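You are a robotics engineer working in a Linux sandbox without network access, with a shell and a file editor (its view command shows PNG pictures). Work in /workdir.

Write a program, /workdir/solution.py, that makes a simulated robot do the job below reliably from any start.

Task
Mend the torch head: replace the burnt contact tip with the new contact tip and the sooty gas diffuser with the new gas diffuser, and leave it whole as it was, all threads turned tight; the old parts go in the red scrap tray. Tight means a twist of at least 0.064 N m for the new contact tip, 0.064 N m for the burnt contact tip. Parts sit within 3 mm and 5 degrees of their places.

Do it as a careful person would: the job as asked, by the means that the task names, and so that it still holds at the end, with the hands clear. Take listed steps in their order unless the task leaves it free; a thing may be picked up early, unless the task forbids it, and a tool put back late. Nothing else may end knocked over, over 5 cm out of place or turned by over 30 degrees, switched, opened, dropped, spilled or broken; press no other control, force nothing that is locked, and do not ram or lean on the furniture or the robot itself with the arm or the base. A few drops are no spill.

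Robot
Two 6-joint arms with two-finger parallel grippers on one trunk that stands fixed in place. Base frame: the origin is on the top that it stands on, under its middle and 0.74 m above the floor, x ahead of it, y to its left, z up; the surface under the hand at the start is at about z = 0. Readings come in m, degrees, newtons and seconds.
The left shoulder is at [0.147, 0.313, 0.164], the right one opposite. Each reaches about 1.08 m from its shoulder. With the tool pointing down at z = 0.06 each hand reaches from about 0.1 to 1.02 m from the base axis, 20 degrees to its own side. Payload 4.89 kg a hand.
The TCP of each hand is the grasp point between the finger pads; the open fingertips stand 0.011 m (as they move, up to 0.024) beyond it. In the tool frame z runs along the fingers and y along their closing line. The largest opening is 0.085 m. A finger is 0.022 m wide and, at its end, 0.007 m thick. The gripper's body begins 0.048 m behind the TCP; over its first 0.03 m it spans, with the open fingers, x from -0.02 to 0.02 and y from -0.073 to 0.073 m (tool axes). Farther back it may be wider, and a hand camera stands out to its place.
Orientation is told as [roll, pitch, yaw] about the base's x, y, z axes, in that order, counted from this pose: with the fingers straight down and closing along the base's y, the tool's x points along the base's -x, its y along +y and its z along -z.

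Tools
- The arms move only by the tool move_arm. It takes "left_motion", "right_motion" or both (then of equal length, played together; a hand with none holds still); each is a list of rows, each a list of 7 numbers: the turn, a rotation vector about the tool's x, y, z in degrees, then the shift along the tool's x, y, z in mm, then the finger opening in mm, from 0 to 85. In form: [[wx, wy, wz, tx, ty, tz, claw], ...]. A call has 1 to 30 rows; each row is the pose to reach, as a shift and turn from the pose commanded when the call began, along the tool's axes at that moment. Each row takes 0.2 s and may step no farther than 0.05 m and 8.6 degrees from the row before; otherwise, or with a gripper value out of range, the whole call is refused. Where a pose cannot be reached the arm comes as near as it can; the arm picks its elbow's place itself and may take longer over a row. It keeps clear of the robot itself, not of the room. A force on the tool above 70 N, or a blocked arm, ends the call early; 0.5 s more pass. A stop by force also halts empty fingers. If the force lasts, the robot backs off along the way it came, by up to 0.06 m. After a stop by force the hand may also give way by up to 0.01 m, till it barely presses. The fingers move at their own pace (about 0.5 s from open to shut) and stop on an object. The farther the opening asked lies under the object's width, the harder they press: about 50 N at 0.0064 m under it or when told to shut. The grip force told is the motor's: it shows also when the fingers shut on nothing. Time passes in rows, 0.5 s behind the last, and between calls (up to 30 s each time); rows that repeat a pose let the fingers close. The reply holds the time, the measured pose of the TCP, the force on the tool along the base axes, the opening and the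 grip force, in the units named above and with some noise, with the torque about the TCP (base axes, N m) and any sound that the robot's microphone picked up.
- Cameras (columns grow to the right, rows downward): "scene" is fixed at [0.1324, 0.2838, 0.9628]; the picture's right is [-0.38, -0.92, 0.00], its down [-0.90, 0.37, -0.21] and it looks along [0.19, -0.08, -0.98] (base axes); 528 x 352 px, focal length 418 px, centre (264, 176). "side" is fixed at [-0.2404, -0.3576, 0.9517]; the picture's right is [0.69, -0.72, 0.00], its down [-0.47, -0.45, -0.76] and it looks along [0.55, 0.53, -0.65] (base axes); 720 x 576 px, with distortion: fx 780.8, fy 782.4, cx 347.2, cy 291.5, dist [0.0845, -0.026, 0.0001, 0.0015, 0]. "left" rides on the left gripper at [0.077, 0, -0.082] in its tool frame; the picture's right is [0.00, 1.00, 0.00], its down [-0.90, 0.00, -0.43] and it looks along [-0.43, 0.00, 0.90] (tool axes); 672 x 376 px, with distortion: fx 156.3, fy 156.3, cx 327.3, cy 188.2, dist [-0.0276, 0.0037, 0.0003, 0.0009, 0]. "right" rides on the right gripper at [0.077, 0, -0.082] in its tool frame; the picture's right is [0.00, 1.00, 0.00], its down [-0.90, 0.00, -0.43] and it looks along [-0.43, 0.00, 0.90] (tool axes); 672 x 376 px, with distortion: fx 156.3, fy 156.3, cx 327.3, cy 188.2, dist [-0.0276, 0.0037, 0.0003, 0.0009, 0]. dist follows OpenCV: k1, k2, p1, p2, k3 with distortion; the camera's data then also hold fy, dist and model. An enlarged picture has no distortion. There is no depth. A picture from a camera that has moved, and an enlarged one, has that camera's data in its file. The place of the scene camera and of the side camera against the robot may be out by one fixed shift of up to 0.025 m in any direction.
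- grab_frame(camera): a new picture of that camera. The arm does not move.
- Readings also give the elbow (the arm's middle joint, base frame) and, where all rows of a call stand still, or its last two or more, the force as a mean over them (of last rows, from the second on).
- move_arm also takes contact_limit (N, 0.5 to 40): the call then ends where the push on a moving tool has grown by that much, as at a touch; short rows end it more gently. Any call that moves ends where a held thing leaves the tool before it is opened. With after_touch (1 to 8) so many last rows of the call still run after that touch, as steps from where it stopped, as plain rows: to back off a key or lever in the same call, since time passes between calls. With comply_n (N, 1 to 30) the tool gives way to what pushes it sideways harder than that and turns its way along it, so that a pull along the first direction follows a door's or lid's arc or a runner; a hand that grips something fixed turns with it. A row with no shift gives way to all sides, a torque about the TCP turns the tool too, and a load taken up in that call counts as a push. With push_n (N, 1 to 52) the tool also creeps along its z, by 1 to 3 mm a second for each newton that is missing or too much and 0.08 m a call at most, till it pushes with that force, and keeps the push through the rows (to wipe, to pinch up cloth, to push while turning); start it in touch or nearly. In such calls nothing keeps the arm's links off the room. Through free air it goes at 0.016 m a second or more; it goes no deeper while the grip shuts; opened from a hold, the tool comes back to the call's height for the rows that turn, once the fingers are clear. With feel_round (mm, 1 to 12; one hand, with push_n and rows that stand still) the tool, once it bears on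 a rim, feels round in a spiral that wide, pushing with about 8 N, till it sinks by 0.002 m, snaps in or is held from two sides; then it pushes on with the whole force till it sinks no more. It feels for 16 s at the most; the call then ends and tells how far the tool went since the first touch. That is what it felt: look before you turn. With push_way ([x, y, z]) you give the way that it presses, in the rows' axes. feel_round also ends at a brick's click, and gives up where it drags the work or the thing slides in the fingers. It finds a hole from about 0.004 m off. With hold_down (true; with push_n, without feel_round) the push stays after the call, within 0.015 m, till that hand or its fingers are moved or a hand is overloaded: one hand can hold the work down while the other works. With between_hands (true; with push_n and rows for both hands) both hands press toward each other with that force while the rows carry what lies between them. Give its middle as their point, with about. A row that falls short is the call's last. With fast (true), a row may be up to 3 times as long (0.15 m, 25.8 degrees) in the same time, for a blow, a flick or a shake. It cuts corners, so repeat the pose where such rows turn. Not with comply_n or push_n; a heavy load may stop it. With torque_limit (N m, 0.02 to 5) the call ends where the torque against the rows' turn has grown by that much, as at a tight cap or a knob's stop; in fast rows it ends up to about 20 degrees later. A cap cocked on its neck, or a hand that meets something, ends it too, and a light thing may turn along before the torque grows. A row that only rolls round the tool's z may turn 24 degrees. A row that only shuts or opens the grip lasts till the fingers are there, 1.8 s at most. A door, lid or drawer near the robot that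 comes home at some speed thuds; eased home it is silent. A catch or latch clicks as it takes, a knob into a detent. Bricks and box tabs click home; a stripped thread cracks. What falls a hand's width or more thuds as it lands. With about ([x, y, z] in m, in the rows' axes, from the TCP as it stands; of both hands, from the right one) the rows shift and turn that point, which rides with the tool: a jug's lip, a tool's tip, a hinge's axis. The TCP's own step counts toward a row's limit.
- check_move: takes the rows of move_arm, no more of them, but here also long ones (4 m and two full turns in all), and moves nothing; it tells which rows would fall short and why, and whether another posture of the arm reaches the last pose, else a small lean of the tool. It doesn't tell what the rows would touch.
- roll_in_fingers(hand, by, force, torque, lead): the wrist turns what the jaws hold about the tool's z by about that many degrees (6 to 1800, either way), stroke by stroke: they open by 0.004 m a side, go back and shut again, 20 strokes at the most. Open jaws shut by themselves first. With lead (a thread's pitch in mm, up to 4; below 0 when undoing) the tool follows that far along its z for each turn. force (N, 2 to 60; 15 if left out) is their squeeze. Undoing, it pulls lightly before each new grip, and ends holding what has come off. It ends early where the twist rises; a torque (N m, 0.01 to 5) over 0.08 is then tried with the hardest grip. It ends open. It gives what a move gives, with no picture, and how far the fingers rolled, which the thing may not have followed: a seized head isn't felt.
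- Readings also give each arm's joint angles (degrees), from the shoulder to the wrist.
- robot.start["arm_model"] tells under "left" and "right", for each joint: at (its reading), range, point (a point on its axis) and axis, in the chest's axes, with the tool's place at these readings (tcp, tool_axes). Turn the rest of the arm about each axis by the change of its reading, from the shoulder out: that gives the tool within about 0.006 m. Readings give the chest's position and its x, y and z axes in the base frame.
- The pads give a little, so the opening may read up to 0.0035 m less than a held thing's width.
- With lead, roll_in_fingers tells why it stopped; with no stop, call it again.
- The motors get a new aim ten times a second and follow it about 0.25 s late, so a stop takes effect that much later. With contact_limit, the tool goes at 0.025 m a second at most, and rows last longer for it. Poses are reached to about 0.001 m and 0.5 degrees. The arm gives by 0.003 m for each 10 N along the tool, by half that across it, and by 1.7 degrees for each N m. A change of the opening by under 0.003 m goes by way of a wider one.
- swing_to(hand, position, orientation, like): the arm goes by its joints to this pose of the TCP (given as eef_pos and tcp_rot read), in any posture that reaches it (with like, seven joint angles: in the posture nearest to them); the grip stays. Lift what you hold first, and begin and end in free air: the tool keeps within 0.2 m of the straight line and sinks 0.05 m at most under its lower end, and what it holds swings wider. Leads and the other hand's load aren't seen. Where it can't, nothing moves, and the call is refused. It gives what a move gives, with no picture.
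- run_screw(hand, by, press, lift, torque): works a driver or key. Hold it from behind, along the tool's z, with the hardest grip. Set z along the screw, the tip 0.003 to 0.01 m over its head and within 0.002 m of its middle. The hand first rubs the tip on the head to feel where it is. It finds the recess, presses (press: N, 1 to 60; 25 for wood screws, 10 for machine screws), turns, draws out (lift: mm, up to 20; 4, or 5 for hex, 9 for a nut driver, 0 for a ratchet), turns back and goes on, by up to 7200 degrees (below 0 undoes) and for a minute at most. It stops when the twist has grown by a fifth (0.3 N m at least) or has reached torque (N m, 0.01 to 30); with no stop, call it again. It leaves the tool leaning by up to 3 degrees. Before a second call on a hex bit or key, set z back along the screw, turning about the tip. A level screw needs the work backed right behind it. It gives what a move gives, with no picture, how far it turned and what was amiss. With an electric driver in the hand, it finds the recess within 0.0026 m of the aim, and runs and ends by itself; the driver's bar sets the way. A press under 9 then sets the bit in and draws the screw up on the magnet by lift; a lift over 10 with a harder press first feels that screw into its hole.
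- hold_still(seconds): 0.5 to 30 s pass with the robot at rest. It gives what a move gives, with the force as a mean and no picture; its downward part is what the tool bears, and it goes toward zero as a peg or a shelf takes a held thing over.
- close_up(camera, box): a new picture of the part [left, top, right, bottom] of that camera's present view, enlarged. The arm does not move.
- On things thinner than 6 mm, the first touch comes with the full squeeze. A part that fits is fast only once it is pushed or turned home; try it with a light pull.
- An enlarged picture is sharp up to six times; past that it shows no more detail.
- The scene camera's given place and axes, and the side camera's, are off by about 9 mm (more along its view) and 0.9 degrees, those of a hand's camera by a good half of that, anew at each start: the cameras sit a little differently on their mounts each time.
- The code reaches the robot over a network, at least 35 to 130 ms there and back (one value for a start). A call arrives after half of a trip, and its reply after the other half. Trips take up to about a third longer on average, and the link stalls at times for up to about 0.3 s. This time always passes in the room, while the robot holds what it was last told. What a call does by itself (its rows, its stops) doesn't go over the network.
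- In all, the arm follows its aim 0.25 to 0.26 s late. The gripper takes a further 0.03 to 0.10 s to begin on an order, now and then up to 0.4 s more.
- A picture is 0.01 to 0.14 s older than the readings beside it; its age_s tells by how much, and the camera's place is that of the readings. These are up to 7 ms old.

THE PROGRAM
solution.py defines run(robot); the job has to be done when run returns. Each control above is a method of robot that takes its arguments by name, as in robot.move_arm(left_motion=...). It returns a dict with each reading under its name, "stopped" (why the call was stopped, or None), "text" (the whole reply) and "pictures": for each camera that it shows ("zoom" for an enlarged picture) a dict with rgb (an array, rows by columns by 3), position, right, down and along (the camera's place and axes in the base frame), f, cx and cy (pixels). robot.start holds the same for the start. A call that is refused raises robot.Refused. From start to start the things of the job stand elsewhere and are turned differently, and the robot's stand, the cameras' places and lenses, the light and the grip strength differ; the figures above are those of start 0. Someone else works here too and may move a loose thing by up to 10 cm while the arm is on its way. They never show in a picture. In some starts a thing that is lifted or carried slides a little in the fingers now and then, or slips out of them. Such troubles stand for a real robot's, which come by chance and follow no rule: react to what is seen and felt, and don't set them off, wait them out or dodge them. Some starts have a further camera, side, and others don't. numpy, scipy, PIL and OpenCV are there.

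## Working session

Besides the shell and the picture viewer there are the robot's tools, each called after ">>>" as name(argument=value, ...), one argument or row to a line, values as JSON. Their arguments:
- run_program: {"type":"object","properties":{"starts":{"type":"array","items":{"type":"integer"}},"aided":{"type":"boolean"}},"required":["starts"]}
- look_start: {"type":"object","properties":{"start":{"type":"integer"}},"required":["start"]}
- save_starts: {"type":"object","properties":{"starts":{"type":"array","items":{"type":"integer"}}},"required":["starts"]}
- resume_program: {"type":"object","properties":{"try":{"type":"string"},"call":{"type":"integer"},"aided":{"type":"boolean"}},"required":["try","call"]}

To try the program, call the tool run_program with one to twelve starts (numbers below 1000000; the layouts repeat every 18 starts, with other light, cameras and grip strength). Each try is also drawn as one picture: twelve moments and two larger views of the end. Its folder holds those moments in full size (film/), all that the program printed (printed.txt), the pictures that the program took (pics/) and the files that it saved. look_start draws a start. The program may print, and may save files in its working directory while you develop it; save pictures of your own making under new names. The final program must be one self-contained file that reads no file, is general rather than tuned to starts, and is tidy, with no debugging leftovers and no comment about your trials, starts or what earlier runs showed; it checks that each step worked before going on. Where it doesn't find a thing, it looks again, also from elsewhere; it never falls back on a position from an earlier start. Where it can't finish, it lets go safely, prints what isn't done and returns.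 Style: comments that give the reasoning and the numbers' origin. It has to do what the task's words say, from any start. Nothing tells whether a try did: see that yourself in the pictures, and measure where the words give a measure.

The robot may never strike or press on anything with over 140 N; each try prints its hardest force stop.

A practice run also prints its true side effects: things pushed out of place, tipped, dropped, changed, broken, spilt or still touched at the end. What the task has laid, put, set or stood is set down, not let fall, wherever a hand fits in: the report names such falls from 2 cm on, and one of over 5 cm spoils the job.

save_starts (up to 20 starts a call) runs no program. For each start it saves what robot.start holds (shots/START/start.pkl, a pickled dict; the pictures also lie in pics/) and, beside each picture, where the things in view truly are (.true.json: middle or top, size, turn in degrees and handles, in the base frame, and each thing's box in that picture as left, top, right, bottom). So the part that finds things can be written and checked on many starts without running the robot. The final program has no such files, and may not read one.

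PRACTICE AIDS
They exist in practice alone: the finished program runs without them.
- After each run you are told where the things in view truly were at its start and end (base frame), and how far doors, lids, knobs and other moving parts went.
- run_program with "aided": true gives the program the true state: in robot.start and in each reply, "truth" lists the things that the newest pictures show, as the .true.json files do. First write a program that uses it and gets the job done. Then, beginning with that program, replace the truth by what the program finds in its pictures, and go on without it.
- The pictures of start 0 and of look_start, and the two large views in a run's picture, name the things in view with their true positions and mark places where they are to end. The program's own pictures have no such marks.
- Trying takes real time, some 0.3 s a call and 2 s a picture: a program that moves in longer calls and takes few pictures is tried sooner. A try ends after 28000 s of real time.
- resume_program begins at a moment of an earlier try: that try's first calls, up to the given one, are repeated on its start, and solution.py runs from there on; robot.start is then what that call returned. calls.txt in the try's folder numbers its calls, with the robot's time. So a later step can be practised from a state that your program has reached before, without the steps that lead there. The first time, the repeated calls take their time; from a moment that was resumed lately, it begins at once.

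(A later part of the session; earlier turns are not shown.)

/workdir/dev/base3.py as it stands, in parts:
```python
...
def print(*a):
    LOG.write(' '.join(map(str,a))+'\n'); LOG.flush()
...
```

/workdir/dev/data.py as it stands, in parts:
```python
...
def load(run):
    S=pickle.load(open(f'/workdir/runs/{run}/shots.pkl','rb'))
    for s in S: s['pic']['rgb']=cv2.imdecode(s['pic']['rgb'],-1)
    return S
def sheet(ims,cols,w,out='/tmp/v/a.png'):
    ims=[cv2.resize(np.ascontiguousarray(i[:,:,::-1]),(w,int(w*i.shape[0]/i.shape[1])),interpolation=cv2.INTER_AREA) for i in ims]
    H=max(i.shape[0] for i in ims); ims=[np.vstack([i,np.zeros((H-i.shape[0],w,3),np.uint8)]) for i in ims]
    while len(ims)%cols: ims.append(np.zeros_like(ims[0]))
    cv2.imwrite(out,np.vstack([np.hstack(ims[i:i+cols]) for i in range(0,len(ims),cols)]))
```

```bash
cd /workdir && cat dev/base3.py dev/e11.py dev/data.py; cat /tmp/m.py; cat dev/v1.py dev/v2.py
```

```text
import numpy as np, cv2, pickle, time
from scipy.spatial.transform import Rotation as Rot
np.set_printoptions(precision=1, suppress=True, linewidth=160)
LOG=open('log.txt','w')
def print(*a):
    LOG.write(' '.join(map(str,a))+'\n'); LOG.flush()
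TR=[]
DOWN = np.diag([-1.0, 1.0, -1.0])
def rpy2R(rpy): return Rot.from_euler('xyz', rpy, degrees=True).as_matrix() @ DOWN
def yawR(y): return rpy2R([0,0,y])
class Arm:
    def __init__(s, robot, side):
        s.robot=robot; s.side=side; s.take(robot.start); s.claw=min(85,s.op); s.shots=[]; s.cp=s.p.copy(); s.cR=s.R.copy()
    def take(s, r):
        s.r=r; s.p=np.array(r[s.side+'_eef_pos']); s.R=rpy2R(r[s.side+'_tcp_rot']); s.F=np.array(r[s.side+'_contact_force']); s.T=np.array(r[s.side+'_torque']); s.op=r[s.side+'_opening']*1000
        return r
    def log(s, tag):
        r=s.r
        ex=[l[:130] for l in r['text'].split('\n') if not l.startswith(('time','left_','right_','chest','left joints','right joints'))]
        print(f"{tag} t={r['time']} p={s.p*1000} rot={r[s.side+'_tcp_rot']} F={s.F} Tz={s.T[2]} op={s.op:.1f} g={r[s.side+'_grip_force']}", ex or '')
    def row(s,p,R):
        return [*map(float,Rot.from_matrix(s.R.T@R).as_rotvec(degrees=True)),*map(float,1000*s.R.T@(p-s.p)),float(s.claw)]
    def rows(s,p,R,step=0.04,astep=8):
        e=np.array(s.row(np.array(p),R)); n=int(max(1,np.ceil(np.linalg.norm(e[3:6])/1000/step),np.ceil(np.linalg.norm(e[:3])/astep)))
        return [[*map(float,e[:6]*k/n),float(s.claw)] for k in range(1,n+1)]
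    def send(s,rows,tag=None,**kw):
        r=s.take(s.robot.move_arm(**{s.side+'_motion':rows},**kw))
        e=np.array(rows[-1]); s.cp=s.cp+s.cR@e[3:6]/1000; s.cR=s.cR@Rot.from_rotvec(e[:3],degrees=True).as_matrix()
        if r['stopped'] or 'push_n' in kw: s.cp=s.p.copy(); s.cR=s.R.copy()
        TR.append([*(1000*(s.p-s.cp)),*Rot.from_matrix(s.R@s.cR.T).as_rotvec(degrees=True),np.linalg.norm(e[3:6]),float(bool(r['stopped']))]); np.savetxt('track.txt',TR,fmt='%.2f')
        if tag or r['stopped'] or 'heard' in r['text'] or 'reach' in r['text']: s.log(tag)
        return r
    def go(s,p=None,R=None,claw=None,step=0.04,astep=8,hold=0,tag=None,**kw):
        p=s.p if p is None else np.array(p,float); R=s.R if R is None else R
        if claw is not None: s.claw=claw
        rows=s.rows(p,R,step,astep); return s.send(rows+[rows[-1]]*hold,tag,**kw)
    def settle(s,p,R=None,tol=0.0004,n=4,**kw):
        p=np.array(p,float); s.go(p,R,**kw)
        for j in range(n):
            e=p-s.p
            if np.linalg.norm(e[:2])<tol and abs(e[2])<0.001: break
            s.go(s.p+0.8*e)
    def dz(s,d,step=0.01,**kw): return s.go(s.p+[0,0,d],step=step,**kw)
    def shot(s,tag,P=None,zoom=6,box=None):
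        if P is None and box is None: r=s.robot.grab_frame(camera=s.side); c=r['pictures'][s.side]
        else:
            if box is None:
                q=s.R.T@(np.array(P)-s.p)-[0.077,0,-0.082]
                z=q@[-0.429,0,0.9033]; u=327.3+156.3*q[1]/z; v=188.2+156.3*(q@[-0.9033,0,-0.429])/z
                w,h=336/zoom,188/zoom; u=np.clip(u,w,672-w); v=np.clip(v,h,376-h)
                box=[int(round(a)) for a in (u-w,v-h,u+w,v+h)]
            r=s.robot.close_up(camera=s.side,box=box); c=r['pictures']['zoom']
        s.shots.append(dict(tag=tag,pic={k:(cv2.imencode('.png',v)[1] if k=='rgb' else v) for k,v in c.items()},p=s.p,R=s.R,truth=r.get('truth'),op=s.op,box=box))
        pickle.dump(s.shots,open('shots.pkl','wb'))
        return r
def truth(r,name):
    for t in r['truth']:
        if t['name']==name and 'centre' in t: return t
def park(L):
    b=np.array([0.06,0.42]); d=L.p[:2]-b; r0=np.linalg.norm(d); a0=np.degrees(np.arctan2(d[1],d[0])); rows=[]
    n=29
    for k in range(1,n+1):
        u=k/n; a=a0+(142-a0)*u; r=r0+(0.40-r0)*min(1,3*u)+0.1*max(0,(u-0.75)*4)
        rows.append(L.row(np.r_[b+r*np.array([np.cos(np.radians(a)),np.sin(np.radians(a))]),L.p[2]+(0.42-L.p[2])*u],yawR(a-a0)))
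    L.send(rows,'park'); print(L.r['left_joint angles'],L.r['left_elbow'])
def run(robot):
    L=Arm(robot,'left'); A=Arm(robot,'right'); K={}
    def upd(r):
        for t in r['truth']:
            if 'centre' in t and 'hose' not in t['name']: K[t['name']]=t
    upd(robot.start); park(L)
    A.go([0.33,0.12,0.38],yawR(0),hold=1)
    upd(A.shot('survey2',box=[160,20,496,208]))
    x,y=K['shroud nozzle']['centre'][:2]
    r=robot.check_move(right_motion=[A.row(np.array([0.3,0.1,0.1]),yawR(20)),A.row(np.array([0.09,0.0,0.03]),yawR(0)),A.row(np.array([1.3,0.1,0.1]),yawR(20))]); print({k:v for k,v in r.items() if k not in ('truth','pictures')})
    r=robot.check_move(right_motion=[A.row(np.array([0.3,0.1,0.1]),yawR(20))]); print({k:v for k,v in r.items() if k not in ('truth','pictures')})
    for yaw,d in ((0,[0,-0.07,0.29]),(0,[0,0,0.23]),(80,[0,0,0.23]),(-80,[0,0,0.23])):
        A.go(np.array([x,y,0])+d,yawR(yaw),hold=2); A.shot('cal',[x,y,0.12],3)
    spots=[np.array(s) for s in ([0.27,-0.1],[0.2,0.0],[0.37,-0.04],[0.22,0.17],[0.3,-0.02])]
    def pick(nm,c,h,w):
        A.go([c[0],c[1],0.24],yawR(0),claw=w+16); A.go([c[0],c[1],c[2]+h+0.04],hold=1); upd(A.shot('near '+nm,np.array(c)+[0,0,0.005],4))
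        c=K[nm]['centre']; A.settle([c[0],c[1],c[2]+h]); A.go(claw=w-7,hold=3,tag='grip '+nm)
    def drop(nm,P,w):
        A.dz(0.03,step=0.005); A.go([A.p[0],A.p[1],0.24]); A.go([*P,0.24],yawR(30)); A.go([*P,0.15],rpy2R([0,25,30])); A.go(claw=w+16,hold=1,tag='drop '+nm); A.go([0.33,0.12,0.38],yawR(0),hold=1)
        upd(A.shot('resurvey',box=[160,20,496,208])); print(K[nm]); c=K[nm]['centre']
        upd(A.shot('far '+nm,c)); c=K[nm]['centre']
        for yaw in (0,70):
            A.go([c[0],c[1],0.24],yawR(yaw)); A.go([c[0],c[1],0.11],hold=1); upd(A.shot('lie '+nm,c,4)); A.go([c[0],c[1],0.24])
        print(K[nm])
    pick('shroud nozzle',[x,y,0.143],0.007,27); drop('shroud nozzle',spots[0],27)
    K['sooty gas diffuser']=dict(centre=[x,y,0.141]); pick('sooty gas diffuser',[x,y,0.141],0.016,20); drop('sooty gas diffuser',spots[1],20)
    A.go([x,y,0.24],yawR(0),claw=26); A.go([x,y,0.21],hold=1); A.shot('torch burnt',[x,y,0.145],4)
    def roll(a,dz,claw,**kw):
        n=int(np.ceil(abs(a)/24)); A.claw=claw
        try: return A.send([[0,0,a*k/n,0,0,dz*k/n,claw] for k in range(1,n+1)],f'roll {a}',**kw)
        except robot.Refused as e:
            print('REFUSED',e); return A.send([[0,0,a*k/n,0,0,0,claw] for k in range(1,n+1)],f'roll {a}',**kw)
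    print(A.r["right joints allow a turn about the tool's z of"])
    roll(130,0,26); A.settle([x,y,0.173])
    for k in range(9):
        A.go(claw=5,hold=2); roll(-260,-1.1,5)
        A.send([[0,0,0,0,0,-1,5]]+[[0,0,0,0,0,-2,5]]*4,'pull')
        if A.F[2]>-2: break
        z=A.p[2]; A.send([[0,0,0,0,0,2,20]]*2); roll(260,0,20); A.settle([x,y,z-0.0005],n=2)
    drop('burnt contact tip',spots[2],12)
    for yaw in (0,60):
        A.go([x,y,0.24],yawR(yaw)); A.go([x,y,0.2],hold=1); A.shot('torch bare',[x,y,0.135],5)
    A.go([x,y,0.24])
    pick('new contact tip',K['new contact tip']['centre'],0.016,12); A.go([*A.p[:2],0.24]); A.go([x,y,0.24],yawR(0)); A.go([x,y,0.2],hold=1); upd(A.shot('hand new contact tip',A.p+A.R[:,2]*0.02,6))
    for off in (0,0.6,1.0,1.5,2.0,3.0):
        A.settle([x+off/1000,y,0.186],tol=0.0003); p=A.p.copy(); A.dz(-0.011,step=0.001,contact_limit=3); A.log(f'capture {1000*(p-[x,y,0])}')
        if A.p[2]>0.180: A.send([[0,0,0,0,0,0,5]]*3,'feel',push_n=6,feel_round=2)
        A.go([*A.p[:2],0.19],step=0.002)
    drop('new contact tip',spots[3],12)
    pick('new gas diffuser',K['new gas diffuser']['centre'],0.016,20); drop('new gas diffuser',spots[4],20)
import pickle,cv2,numpy as np
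def load(run):
    S=pickle.load(open(f'/workdir/runs/{run}/shots.pkl','rb'))
    for s in S: s['pic']['rgb']=cv2.imdecode(s['pic']['rgb'],-1)
    return S
def sheet(ims,cols,w,out='/tmp/v/a.png'):
    ims=[cv2.resize(np.ascontiguousarray(i[:,:,::-1]),(w,int(w*i.shape[0]/i.shape[1])),interpolation=cv2.INTER_AREA) for i in ims]
    H=max(i.shape[0] for i in ims); ims=[np.vstack([i,np.zeros((H-i.shape[0],w,3),np.uint8)]) for i in ims]
    while len(ims)%cols: ims.append(np.zeros_like(ims[0]))
    cv2.imwrite(out,np.vstack([np.hstack(ims[i:i+cols]) for i in range(0,len(ims),cols)]))
import sys,cv2,numpy as np
out=sys.argv[1]; cols=int(sys.argv[2]); w=int(sys.argv[3]); fs=sys.argv[4:]
ims=[]
for f in fs:
    im=cv2.imread(f); h=int(im.shape[0]*w/im.shape[1]); im=cv2.resize(im,(w,h),interpolation=cv2.INTER_AREA if w<im.shape[1] else cv2.INTER_CUBIC)
    cv2.putText(im,'/'.join(f.split('/')[-3:]),(2,12),0,0.4,(0,255,0),1); ims.append(im)
H=max(i.shape[0] for i in ims)
ims=[np.vstack([i,np.zeros((H-i.shape[0],w,3),np.uint8)]) for i in ims]
while len(ims)%cols: ims.append(np.zeros_like(ims[0]))
cv2.imwrite(out,np.vstack([np.hstack(ims[i:i+cols]) for i in range(0,len(ims),cols)]))
from v0 import *
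def sample(image, pixels):
    shape=pixels.shape[:-1]
    flat=pixels.reshape(-1,2).astype(np.float32)
    n=len(flat); pad=-n%1024
    flat=np.vstack([flat,np.zeros((pad,2),np.float32)]).reshape(-1,1024,2)
    out=cv2.remap(image,flat,None,cv2.INTER_LINEAR,borderMode=cv2.BORDER_REPLICATE)
    return out.reshape((n+pad,)+image.shape[2:])[:n].reshape(shape+image.shape[2:])
def normals_of(view, points, tangents):
    uv=view.project(points); t=unit(view.project(points+0.1*tangents)-uv+1e-9)
    return uv, np.stack([-t[...,1],t[...,0]],-1)
def inside(view,uv,m=2):
    h,w=view.rgb.shape[:2]
    return (uv[...,0]>m)&(uv[...,0]<w-1-m)&(uv[...,1]>m)&(uv[...,1]<h-1-m)
def smooth(view):
    if not hasattr(view,'sm'): view.sm=cv2.GaussianBlur(view.rgb.astype(np.float32),(0,0),0.8)
    return view.sm
def nearest_edges(view, uv, n, reach):
    steps=np.arange(-reach-1,reach+1.01,0.5)
    t=np.stack([n[:,1],-n[:,0]],-1)
    line=uv[:,None]+steps[None,:,None]*n[:,None]
    colour=sum(sample(smooth(view),line+k*t[:,None]) for k in (-1.5,0,1.5))/3
    slope=np.linalg.norm(colour[:,2:]-colour[:,:-2],axis=-1); steps=steps[1:-1]
    peak=np.zeros_like(slope,bool); peak[:,1:-1]=(slope[:,1:-1]>=slope[:,:-2])&(slope[:,1:-1]>slope[:,2:])
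    merit=peak*np.sqrt(slope)*np.exp(-0.5*(steps/(0.7*reach))**2)
    k=np.clip(merit.argmax(1),1,len(steps)-2); i=np.arange(len(k))
    a,b,c=slope[i,k-1],slope[i,k],slope[i,k+1]
    off=steps[k]+0.25*np.clip((a-c)/np.minimum(a-2*b+c,-1e-6),-1,1)
    w=b**2/(b**2+5**2)*peak.any(1)*inside(view,uv)
    return off,w
def refine(views, edges, params, reaches=(6,4,3,2,2), prior=None):
    """edges(params, view) -> function(params)->(points,tangents)"""
    params=np.array(params,float); start=params.copy()
    for reach in reaches:
        obs=[]
        for view in views:
            f=edges(params,view); uv,n=normals_of(view,*f(params)); off,w=nearest_edges(view,uv,n,reach)
            obs.append((view,f,uv+off[:,None]*n,n,w))
        def miss(p): return np.concatenate([((v.project(f(p)[0])-at)*n).sum(1) for v,f,at,n,w in obs])
        W=np.concatenate([o[4] for o in obs]); r=miss(params)
        J=np.stack([(miss(params+0.01*e)-r)/0.01 for e in np.eye(len(params))],1)
        P=np.diag(1/np.array(prior)**2) if prior is not None else 1e-4*np.eye(len(params))
        d=np.zeros(len(params))
        for k in range(6):
            w=W/(1+((r+J@d)/(0.25*reach if k else reach))**2)
            d=-np.linalg.solve(J.T@(J*w[:,None])+P,J.T@(w*r)+P@(params-start))
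        params+=d
    q=(W*(abs(r+J@d)<1.0)).mean()
    return params,q
def turn(a):
    a=np.radians(a); return np.array([[np.cos(a),-np.sin(a),0],[np.sin(a),np.cos(a),0],[0,0,1]])
def rect_corners(p,z):
    return np.array([p[0],p[1],z])+(np.array([[1,1,0],[-1,1,0],[-1,-1,0],[1,-1,0]])*[p[3]/2,p[4]/2,0])@turn(p[2]).T
def rect_edges(p,z):
    a=rect_corners(p,z); b=np.roll(a,-1,0); u=np.linspace(0.08,0.92,25)[:,None,None]
    return (a+u*(b-a)).reshape(-1,3),np.tile(unit(b-a),(25,1))
def ring_edges(c,radii,n=60):
    a=np.linspace(0,2*np.pi,n,endpoint=False); e=np.stack([np.cos(a),np.sin(a),0*a],1); t=np.cross(UP,e)
    return np.vstack([c+r*e for r in radii]),np.vstack([t]*len(radii))
def edge_field(view,sigma):
    im=cv2.GaussianBlur(view.rgb.astype(np.float32),(0,0),sigma)
    gx,gy=cv2.Sobel(im,-1,1,0)/8*sigma,cv2.Sobel(im,-1,0,1)/8*sigma
    xx,yy,xy=(gx*gx).sum(2),(gy*gy).sum(2),(gx*gy).sum(2)
    s=xx+yy+4**2
    F=np.dstack([(xx-yy)/s,2*xy/s]); F[[0,-1]]=0; F[:,[0,-1]]=0
    return F
def agreement(view,field,points,tangents,shifts):
    uv,n=normals_of(view,points,tangents); w=np.stack([n[:,0]**2-n[:,1]**2,2*n[:,0]*n[:,1]],1)
    return (sample(field,view.project(points[None]+shifts[:,None]))*w).sum(-1).mean(-1)
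def grid(r,step):
    g=np.arange(-r,r+1e-6,step); X,Y=np.meshgrid(g,g); return np.stack([X.ravel(),Y.ravel(),0*X.ravel()],1)
def find_labels(view,centre,half):
    im=view.ortho(8,centre[0]-half[0],centre[1]-half[1],2*half[0],2*half[1],1.0).astype(np.float32)
    g=im.mean(2); table=np.median(g[g>0]); out=[]
    for level in (0.8,0.95,1.1):
        mask=(g>level*table).astype(np.uint8)
        mask=cv2.morphologyEx(mask,cv2.MORPH_OPEN,np.ones((2,2),np.uint8),anchor=(0,0))
        for c in cv2.findContours(mask,cv2.RETR_LIST,cv2.CHAIN_APPROX_NONE)[0]:
            (v,u),(a,b),ang=cv2.minAreaRect(c)
            if abs(max(a,b)/78-1)<0.15 and abs(min(a,b)/31-1)<0.2 and cv2.contourArea(c)>0.75*a*b:
                yaw=90-ang if a<b else -ang
                out.append([u+centre[0]-half[0],v+centre[1]-half[1],(yaw+90)%180-90,min(a,b)+1,max(a,b)+1])
    return out
from v1 import *
import pickle
from data import load, sheet
def mk(x,fix=np.zeros(6)):
    v=View(x['pic']); R=x['R']; v.given=(1000*x['p']+R@[77,0,-82],np.array([[0,1,0],[-0.9033,0,-0.429],[-0.429,0,0.9033]])@R.T); v.correct(fix); v.p=1000*x['p']; v.R=R; return v
def frame_of(axis):
    axis=np.asarray(axis,float)
    a=unit(np.cross(axis,UP)) if abs(axis[2])<0.9 else unit(np.cross(axis,[0,1.,0]))
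    return np.stack([a,np.cross(axis,a),axis],1)
class Solid:
    def __init__(s,outer,inner,rims):
        s.outer=np.array(outer,float); s.inner=np.array(inner,float); s.rims=rims
        s.length=s.outer[-1,0]; s.radius=s.outer[:,1].max()
    def within(s,P,m=0.12):
        z=P[...,2]; r=np.hypot(P[...,0],P[...,1])
        return (z>m)&(z<s.length-m)&(r<np.interp(z,*s.outer.T)-m)&(r>np.interp(z,*s.inner.T)+m)
    def outline(s,eye,gap=1.5):
        P,T=[],[]
        for z,r in s.rims:
            n=int(2*np.pi*r/gap); a=(np.arange(n)+0.5)*2*np.pi/n; e=np.stack([np.cos(a),np.sin(a),0*a],1)
            P.append(r*e+z*UP); T.append(np.cross(UP,e))
        rho,phi=np.hypot(*eye[:2]),np.arctan2(eye[1],eye[0])
        for (z0,r0),(z1,r1) in zip(s.outer[:-1],s.outer[1:]):
            if z1-z0<gap: continue
            c=(r0+(r1-r0)/(z1-z0)*(eye[2]-z0))/max(rho,1e-6)
            if abs(c)>=1: continue
            n=int((z1-z0)/gap); u=((np.arange(n)+0.5)/n)[:,None]
            for a in (phi+np.arccos(c),phi-np.arccos(c)):
                e=np.array([np.cos(a),np.sin(a),0]); A,B=r0*e+z0*UP,r1*e+z1*UP
                P.append(A+u*(B-A)); T.append(np.tile(unit(B-A),(n,1)))
        P,T=np.vstack(P),np.vstack(T)
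        d=np.linspace(0.3,np.hypot(s.length,2*s.radius)**0.5,40)**2
        hid=s.within(P[:,None]+d[None,:,None]*unit(eye-P)[:,None]).any(1)
        return P[~hid],T[~hid]
def draw(v,P,col=(0,255,0),crop=None,sc=3):
    uv=v.project(P); c=uv.mean(0); h=crop or int(max(np.ptp(uv,axis=0))/2+15)
    M=np.array([[sc,0,-(c[0]-h)*sc],[0,sc,-(c[1]-h)*sc]],float)
    im=cv2.warpAffine(v.rgb,M,(2*h*sc,2*h*sc),flags=cv2.INTER_CUBIC)
    im=np.clip(im*1.35,0,255).astype(np.uint8)
    for p in uv@M[:,:2].T+M[:,2]: cv2.circle(im,(int(p[0]*16),int(p[1]*16)),16,col,-1,cv2.LINE_AA,4)
    return im
NOZ=lambda a=13.5,b=56,c=9.8,d=7.85:Solid([(0,a),(b,a),(76,c)],[(0,11),(56,11),(76,d)],[(0,a),(0,11),(76,c),(76,d)])
DIF=lambda a=10,b=7:Solid([(0,a),(28,a)],[(0,b),(28,b)],[(0,a),(0,b),(28,a),(28,b)])
TIP=lambda a=4,b=8,c=6,d=30,e=3.5:Solid([(0,a),(b,a),(b+0.01,c),(d,c),(40,e)],[(0,-1),(40,-1)],[(0,a),(b,c),(40,e)])
```

View /workdir/start0/pics/000_side.png

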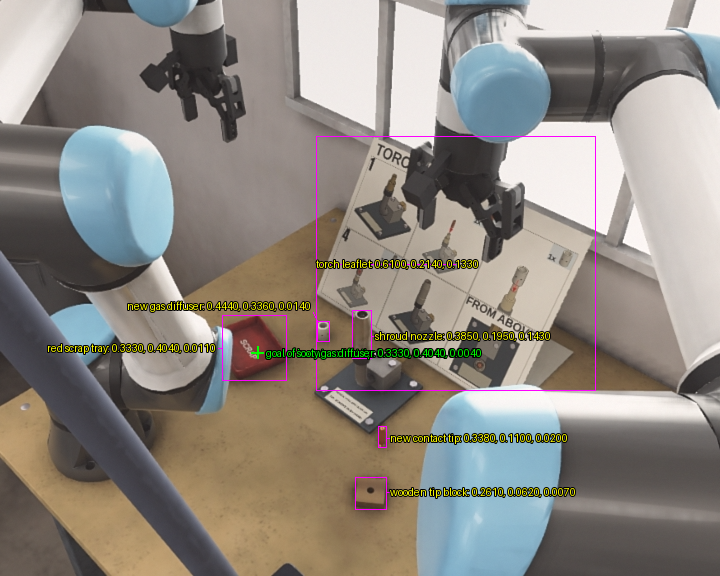

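View /workdir/start0/pics/000_scene.png

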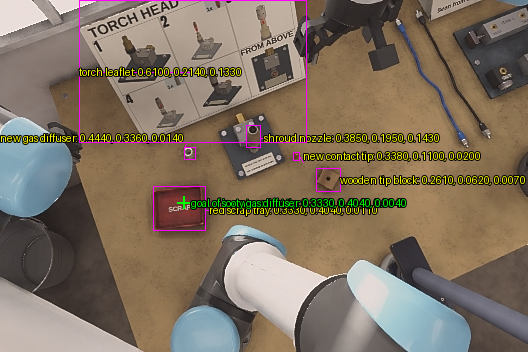

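```bash
cd /workdir/dev && mkdir -p /tmp/v && rm -f /tmp/v/a.png && python3 -c "
from data import *
for r in ['012_start0','012_start13','014_start2']:
    S=load(r); print(r,[(i,s['tag']) for i,s in enumerate(S)])
S=load('012_start13')
print(S[1]['truth']); print({k:v for k,v in S[1]['pic'].items() if k!='rgb'}, S[1]['pic']['rgb'].shape)
ims=[load('012_start%d'%k)[1]['pic']['rgb'] for k in (0,1,2,5,7,10,13,16)]
sheet(ims,2,900)
"; cat ../start0/pics/000_right.json
```

```text
012_start0 [(0, 'survey'), (1, 'survey2'), (2, 'far new contact tip'), (3, 'far new gas diffuser'), (4, 'cal'), (5, 'cal'), (6, 'cal'), (7, 'near shroud nozzle'), (8, 'hand shroud nozzle'), (9, 'hand shroud nozzle'), (10, 'put shroud nozzle'), (11, 'torch old'), (12, 'near sooty gas diffuser'), (13, 'hand sooty gas diffuser'), (14, 'hand sooty gas diffuser'), (15, 'put sooty gas diffuser'), (16, 'near new gas diffuser'), (17, 'hand new gas diffuser'), (18, 'hand new gas diffuser'), (19, 'hand new gas diffuser'), (20, 'put new gas diffuser'), (21, 'near shroud nozzle'), (22, 'hand shroud nozzle'), (23, 'hand shroud nozzle'), (24, 'hand shroud nozzle'), (25, 'put shroud nozzle'), (26, 'near new gas diffuser'), (27, 'hand new gas diffuser'), (28, 'hand new gas diffuser'), (29, 'hand new gas diffuser'), (30, 'put new gas diffuser'), (31, 'near shroud nozzle'), (32, 'hand shroud nozzle'), (33, 'hand shroud nozzle'), (34, 'hand shroud nozzle')]
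012_start13 [(0, 'survey'), (1, 'survey2'), (2, 'far new contact tip'), (3, 'far new gas diffuser'), (4, 'cal'), (5, 'cal'), (6, 'cal'), (7, 'near shroud nozzle'), (8, 'hand shroud nozzle'), (9, 'hand shroud nozzle'), (10, 'put shroud nozzle'), (11, 'torch old'), (12, 'near sooty gas diffuser'), (13, 'hand sooty gas diffuser'), (14, 'hand sooty gas diffuser'), (15, 'put sooty gas diffuser'), (16, 'near new gas diffuser'), (17, 'hand new gas diffuser'), (18, 'hand new gas diffuser'), (19, 'hand new gas diffuser'), (20, 'put new gas diffuser'), (21, 'near shroud nozzle'), (22, 'hand shroud nozzle'), (23, 'hand shroud nozzle'), (24, 'hand shroud nozzle'), (25, 'put shroud nozzle'), (26, 'near new gas diffuser'), (27, 'hand new gas diffuser'), (28, 'hand new gas diffuser'), (29, 'hand new gas diffuser'), (30, 'put new gas diffuser'), (31, 'near shroud nozzle'), (32, 'hand shroud nozzle'), (33, 'hand shroud nozzle'), (34, 'hand shroud nozzle'), (35, 'put shroud nozzle')]
014_start2 [(0, 'survey2'), (1, 'cal'), (2, 'cal'), (3, 'cal'), (4, 'cal'), (5, 'near shroud nozzle'), (6, 'resurvey'), (7, 'far shroud nozzle'), (8, 'lie shroud nozzle'), (9, 'lie shroud nozzle'), (10, 'near sooty gas diffuser'), (11, 'resurvey'), (12, 'far sooty gas diffuser'), (13, 'lie sooty gas diffuser'), (14, 'lie sooty gas diffuser'), (15, 'torch burnt'), (16, 'resurvey'), (17, 'far burnt contact tip'), (18, 'lie burnt contact tip'), (19, 'lie burnt contact tip'), (20, 'torch bare'), (21, 'torch bare'), (22, 'near new contact tip'), (23, 'hand new contact tip'), (24, 'resurvey'), (25, 'far new contact tip'), (26, 'lie new contact tip'), (27, 'lie new contact tip'), (28, 'near new gas diffuser'), (29, 'resurvey'), (30, 'far new gas diffuser'), (31, 'lie new gas diffuser'), (32, 'lie new gas diffuser')]
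[{'name': 'new gas diffuser', 'centre': [0.211, 0.21, 0.014], 'size': [0.02, 0.02, 0.028], 'yaw': 35.0, 'tilt': 0, 'foot_top_z': [0.0, 0.028]}, {'name': 'new contact tip', 'centre': [0.379, 0.111, 0.028], 'size': [0.012, 0.012, 0.04], 'yaw': -18.0, 'tilt': 0, 'foot_top_z': [0.008, 0.048]}, {'name': 'shroud nozzle', 'centre': [0.335, 0.145, 0.143], 'size': [0.027, 0.027, 0.076], 'yaw': -90.0, 'tilt': 0, 'foot_top_z': [0.105, 0.181]}, {'name': 'burnt contact tip', 'centre': [0.335, 0.145, 0.157], 'size': [0.012, 0.012, 0.04], 'yaw': -90.0, 'tilt': 0, 'foot_top_z': [0.137, 0.177]}, {'name': 'red scrap tray', 'top': [0.3, 0.32, 0.004], 'size': [0.1, 0.08], 'yaw': -113.0}, {'name': 'torch leaflet', 'centre': [0.552, 0.207, 0.133], 'size': [0.42, 0.193, 0.265], 'yaw': -95.0, 'tilt': 0, 'foot_top_z': [0.0, 0.265]}, {'name': 'wooden tip block', 'centre': [0.293, -0.032, 0.007], 'size': [0.04, 0.04, 0.014], 'yaw': -93.0, 'tilt': 0, 'foot_top_z': [0.0, 0.014]}, {'name': 'red scrap tray', 'centre': [0.3, 0.32, 0.011], 'size': [0.11, 0.09, 0.022], 'yaw': -113.0, 'tilt': 0, 'foot_top_z': [0.0, 0.022]}]
{'position': array([0.2497, 0.1203, 0.4627]), 'right': array([-1.9e-03,  1.0e+00, -7.0e-04]), 'down': array([0.9026, 0.0021, 0.4306]), 'along': array([ 4.306e-01,  2.000e-04, -9.026e-01]), 'f': 297.8, 'cx': 336.0, 'cy': 338.0, 'age_s': 0.036} (378, 672, 3)
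{"position": [0.3082, 0.0483, 0.4797], "right": [0.0005, 1.0, 0.0006], "down": [0.9032, -0.0006, 0.4292], "along": [0.4292, 0.0003, -0.9032], "f": 156.3, "cx": 327.3, "cy": 188.2, "fy": 156.3, "dist": [-0.0276, 0.0037, 0.0003, 0.0009, 0], "model": "radial", "age_s": 0.107}
```

View /tmp/v/a.png

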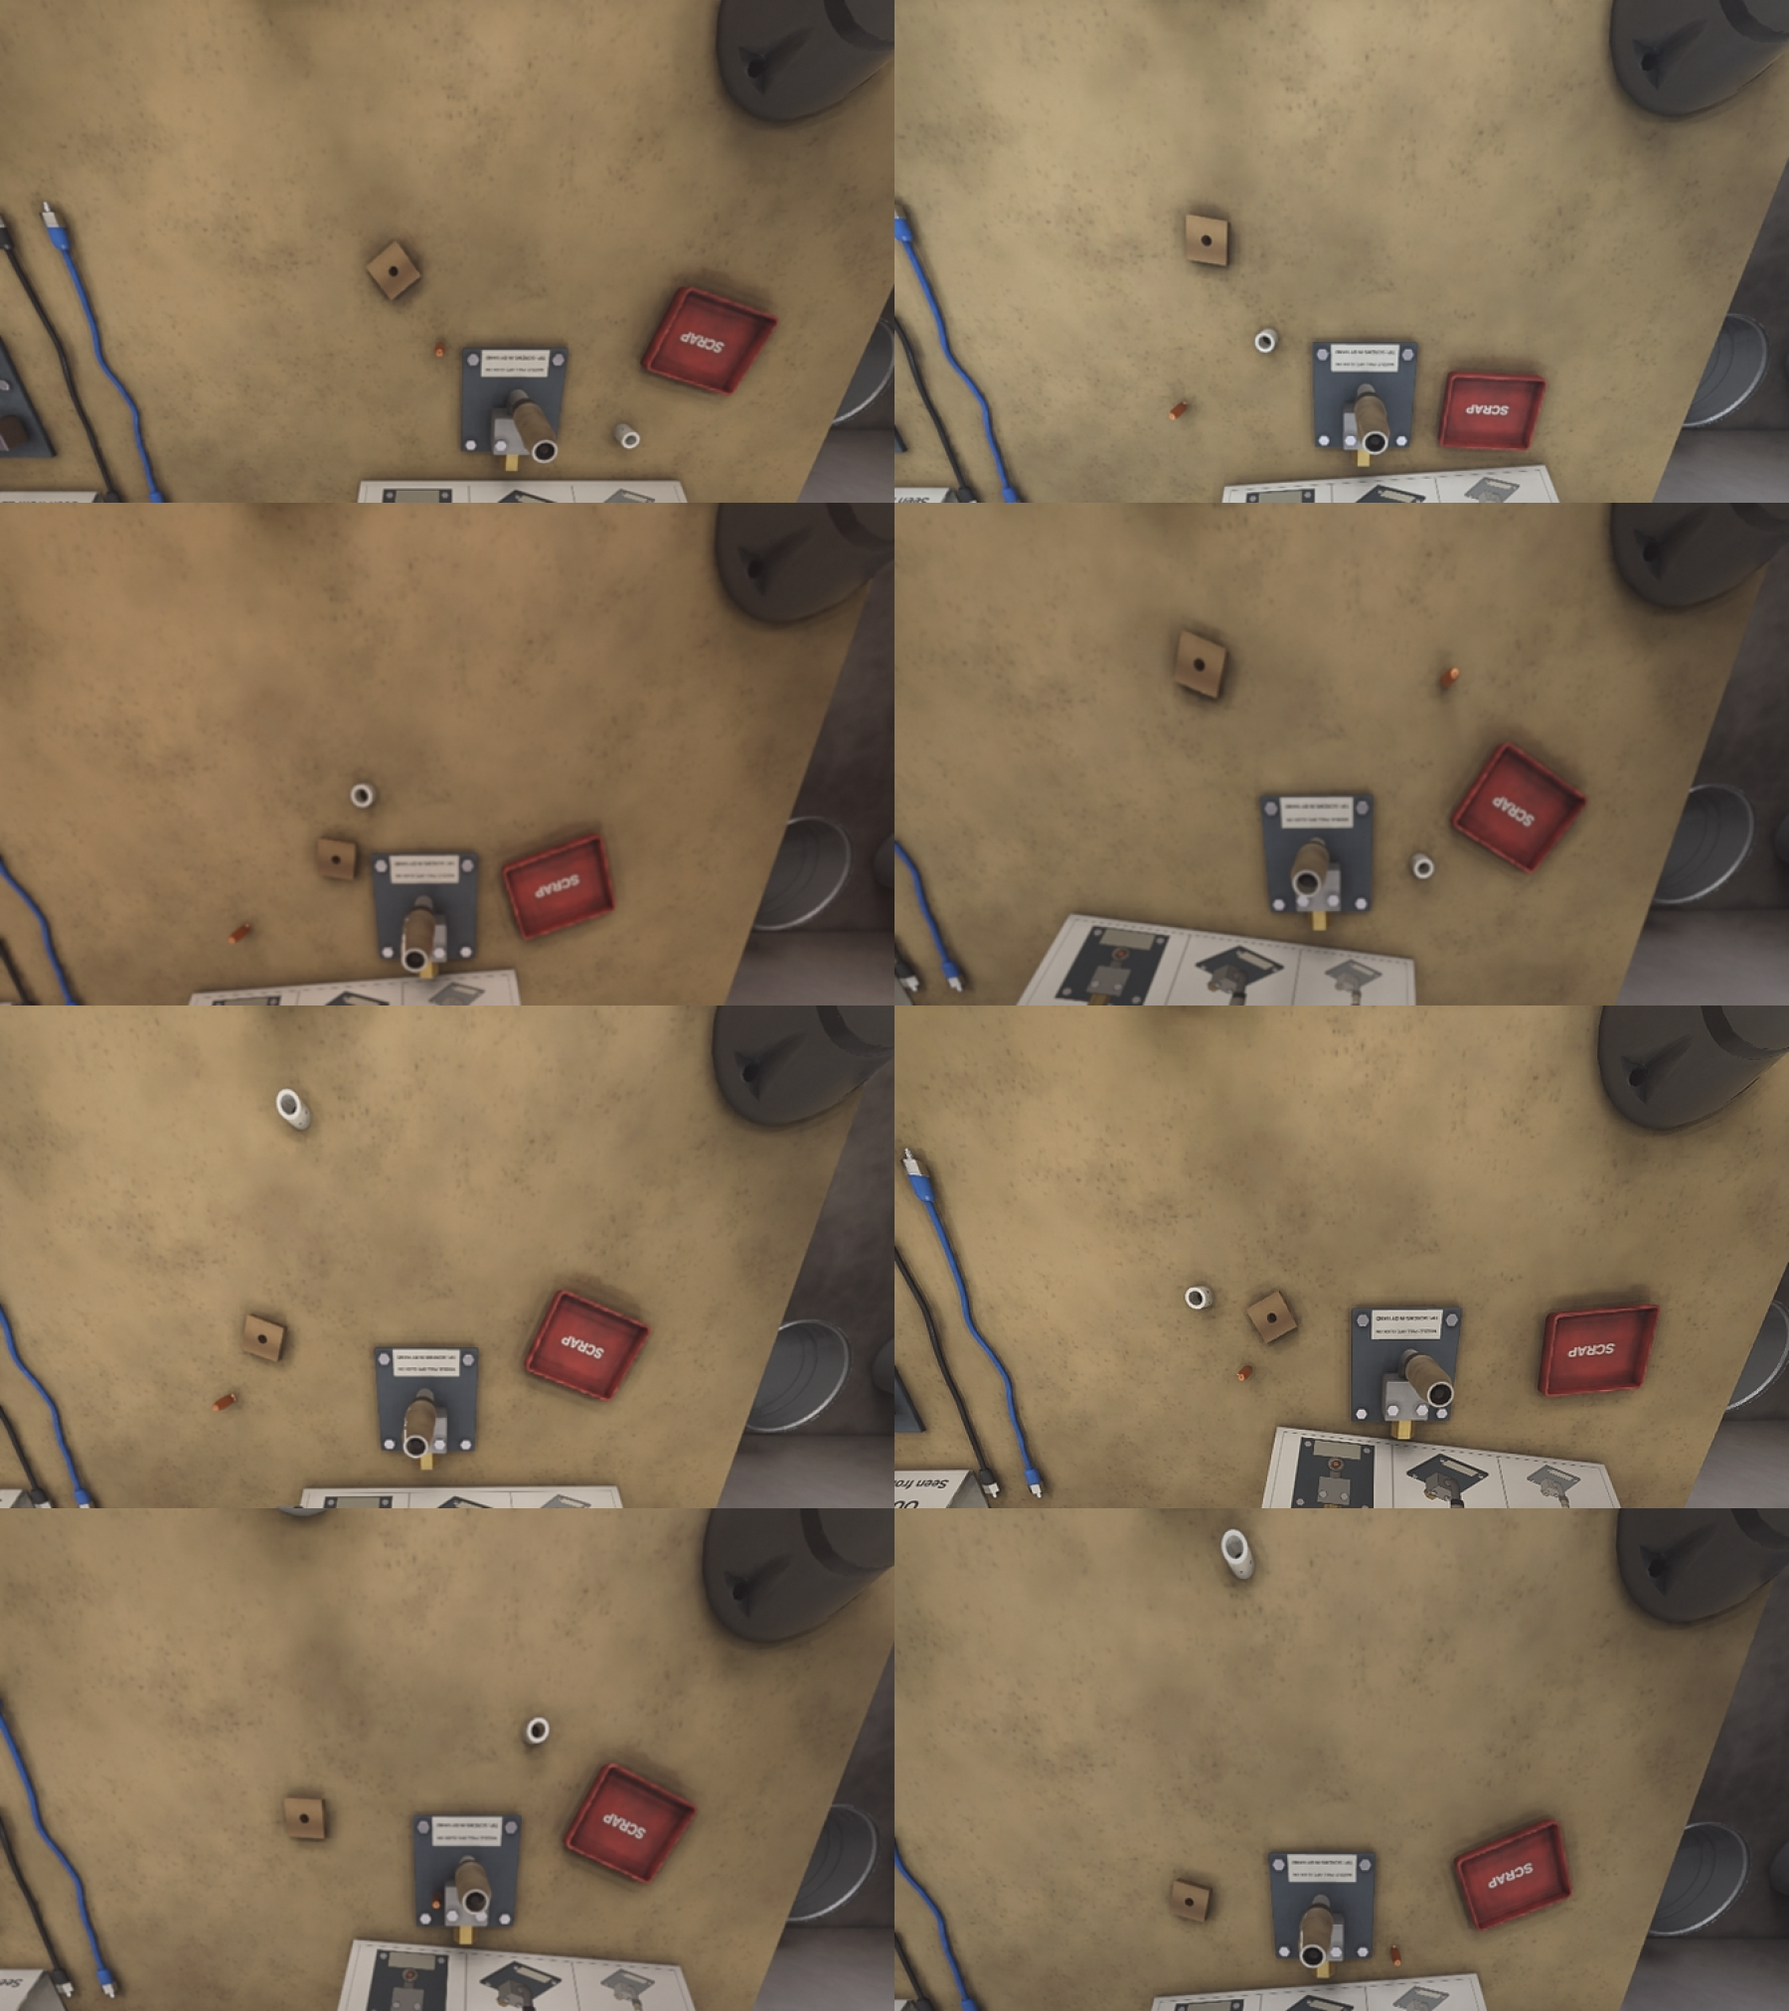

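```bash
cd /workdir && python3 -c "
import pickle
s=pickle.load(open('shots/0/start.pkl','rb'))
print(s.keys()); 
import json
for k,v in s['arm_model']['right'].items(): print(k,v)
print(s['text'][:1500])
"; for r in 006_start0 007_start0 008_start0 010_start0 011_start0; do echo == $r; ls runs/$r | tr '\n' ' '; echo; cat runs/$r/printed.txt | grep -v hose | cut -c1-330 | tail -22; done
```

```text
dict_keys(['stopped', 'text', 'time', 'left_eef_pos', 'left_tcp_rot', 'left_contact_force', 'left_torque', 'left_opening', 'left_grip_force', 'left_joint angles', 'left_elbow', 'right_eef_pos', 'right_tcp_rot', 'right_contact_force', 'right_torque', 'right_opening', 'right_grip_force', 'right_joint angles', 'right_elbow', 'chest position', 'chest axes', 'pictures', 'arm_model'])
at [41.67, 9.04, 0.0, 72.74, 81.79, 89.97, 41.68]
range [[-170.0, 170.0], [-95.0, 112.0], [0.0, 0.0], [2.0, 164.0], [-66.0, 273.0], [-170.0, 170.0], [-175.0, 175.0]]
point [[0.06, -0.42, 0.0], [-0.0318, -0.3169, 0.0], [-0.0318, -0.3169, 0.0], [0.1052, -0.3704, 0.4198], [0.395, -0.1124, 0.4759], [0.3106, -0.0176, 0.4759], [0.3853, 0.049, 0.3759]]
axis [[0.0, 0.0, 1.0], [-0.6649, 0.747, 0.0], [0.0, 0.0, 0.0], [-0.6649, 0.747, 0.0], [0.6649, -0.747, 0.0], [-0.747, -0.6649, -0.0004], [-0.0001, 0.0006, -1.0]]
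slides [False, False, False, False, False, False, False]
tcp [0.3853, 0.049, 0.2338]
tool_axes [[-1.0, 0.0002, 0.0001], [0.0002, 1.0, 0.0006], [-0.0001, 0.0006, -1.0]]
time: 0.0
left_eef_pos: [0.3951, 0.5212, 0.3599]
left_tcp_rot: [0.0, 0.0, 0.0]
left_contact_force: [0.0, 0.3, -0.3]
left_torque: [0.0, 0.03, 0.01]
left_opening: 0.0854
left_grip_force: 0.0
left_joint angles: [-39.3, -23.0, 0.0, 106.1, 83.1, 90.0, -39.3]
left_elbow: [-0.063, 0.3097, 0.553]
right_eef_pos: [0.3851, 0.049, 0.3977]
right_tcp_rot: [0.0, 0.0, 0.0]
right_contact_force: [-0.6, -0.7, 0.5]
right_torque: [0.02, 0.0, 0.0]
right_opening: 0.0853
right_grip_force: 0.1
right_joint angles: [41.7, 9.0, 0.0, 72.7, 81.8, 90.0, 41.7]
right_elbow: [0.1048, -0.3707, 0.5847]
chest position: [-0.0001, 0.0001, 0.1638]
chest axes: [[1.0, 0.0, 0.0], [0.0, 1.0, 0.0], [0.0, 0.0, 1.0]]
== 006_start0
calls.txt film film.png log.txt pics printed.txt solution.py 
== 007_start0
calls.txt film film.png log.txt pics printed.txt solution.py 
== 008_start0
calls.txt film film.png log.txt pics printed.txt solution.py 
== 010_start0
calls.txt film film.png log.txt pics printed.txt recs.pkl solution.py 
== 011_start0
calls.txt film film.png log.txt pics printed.txt solution.py 
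```

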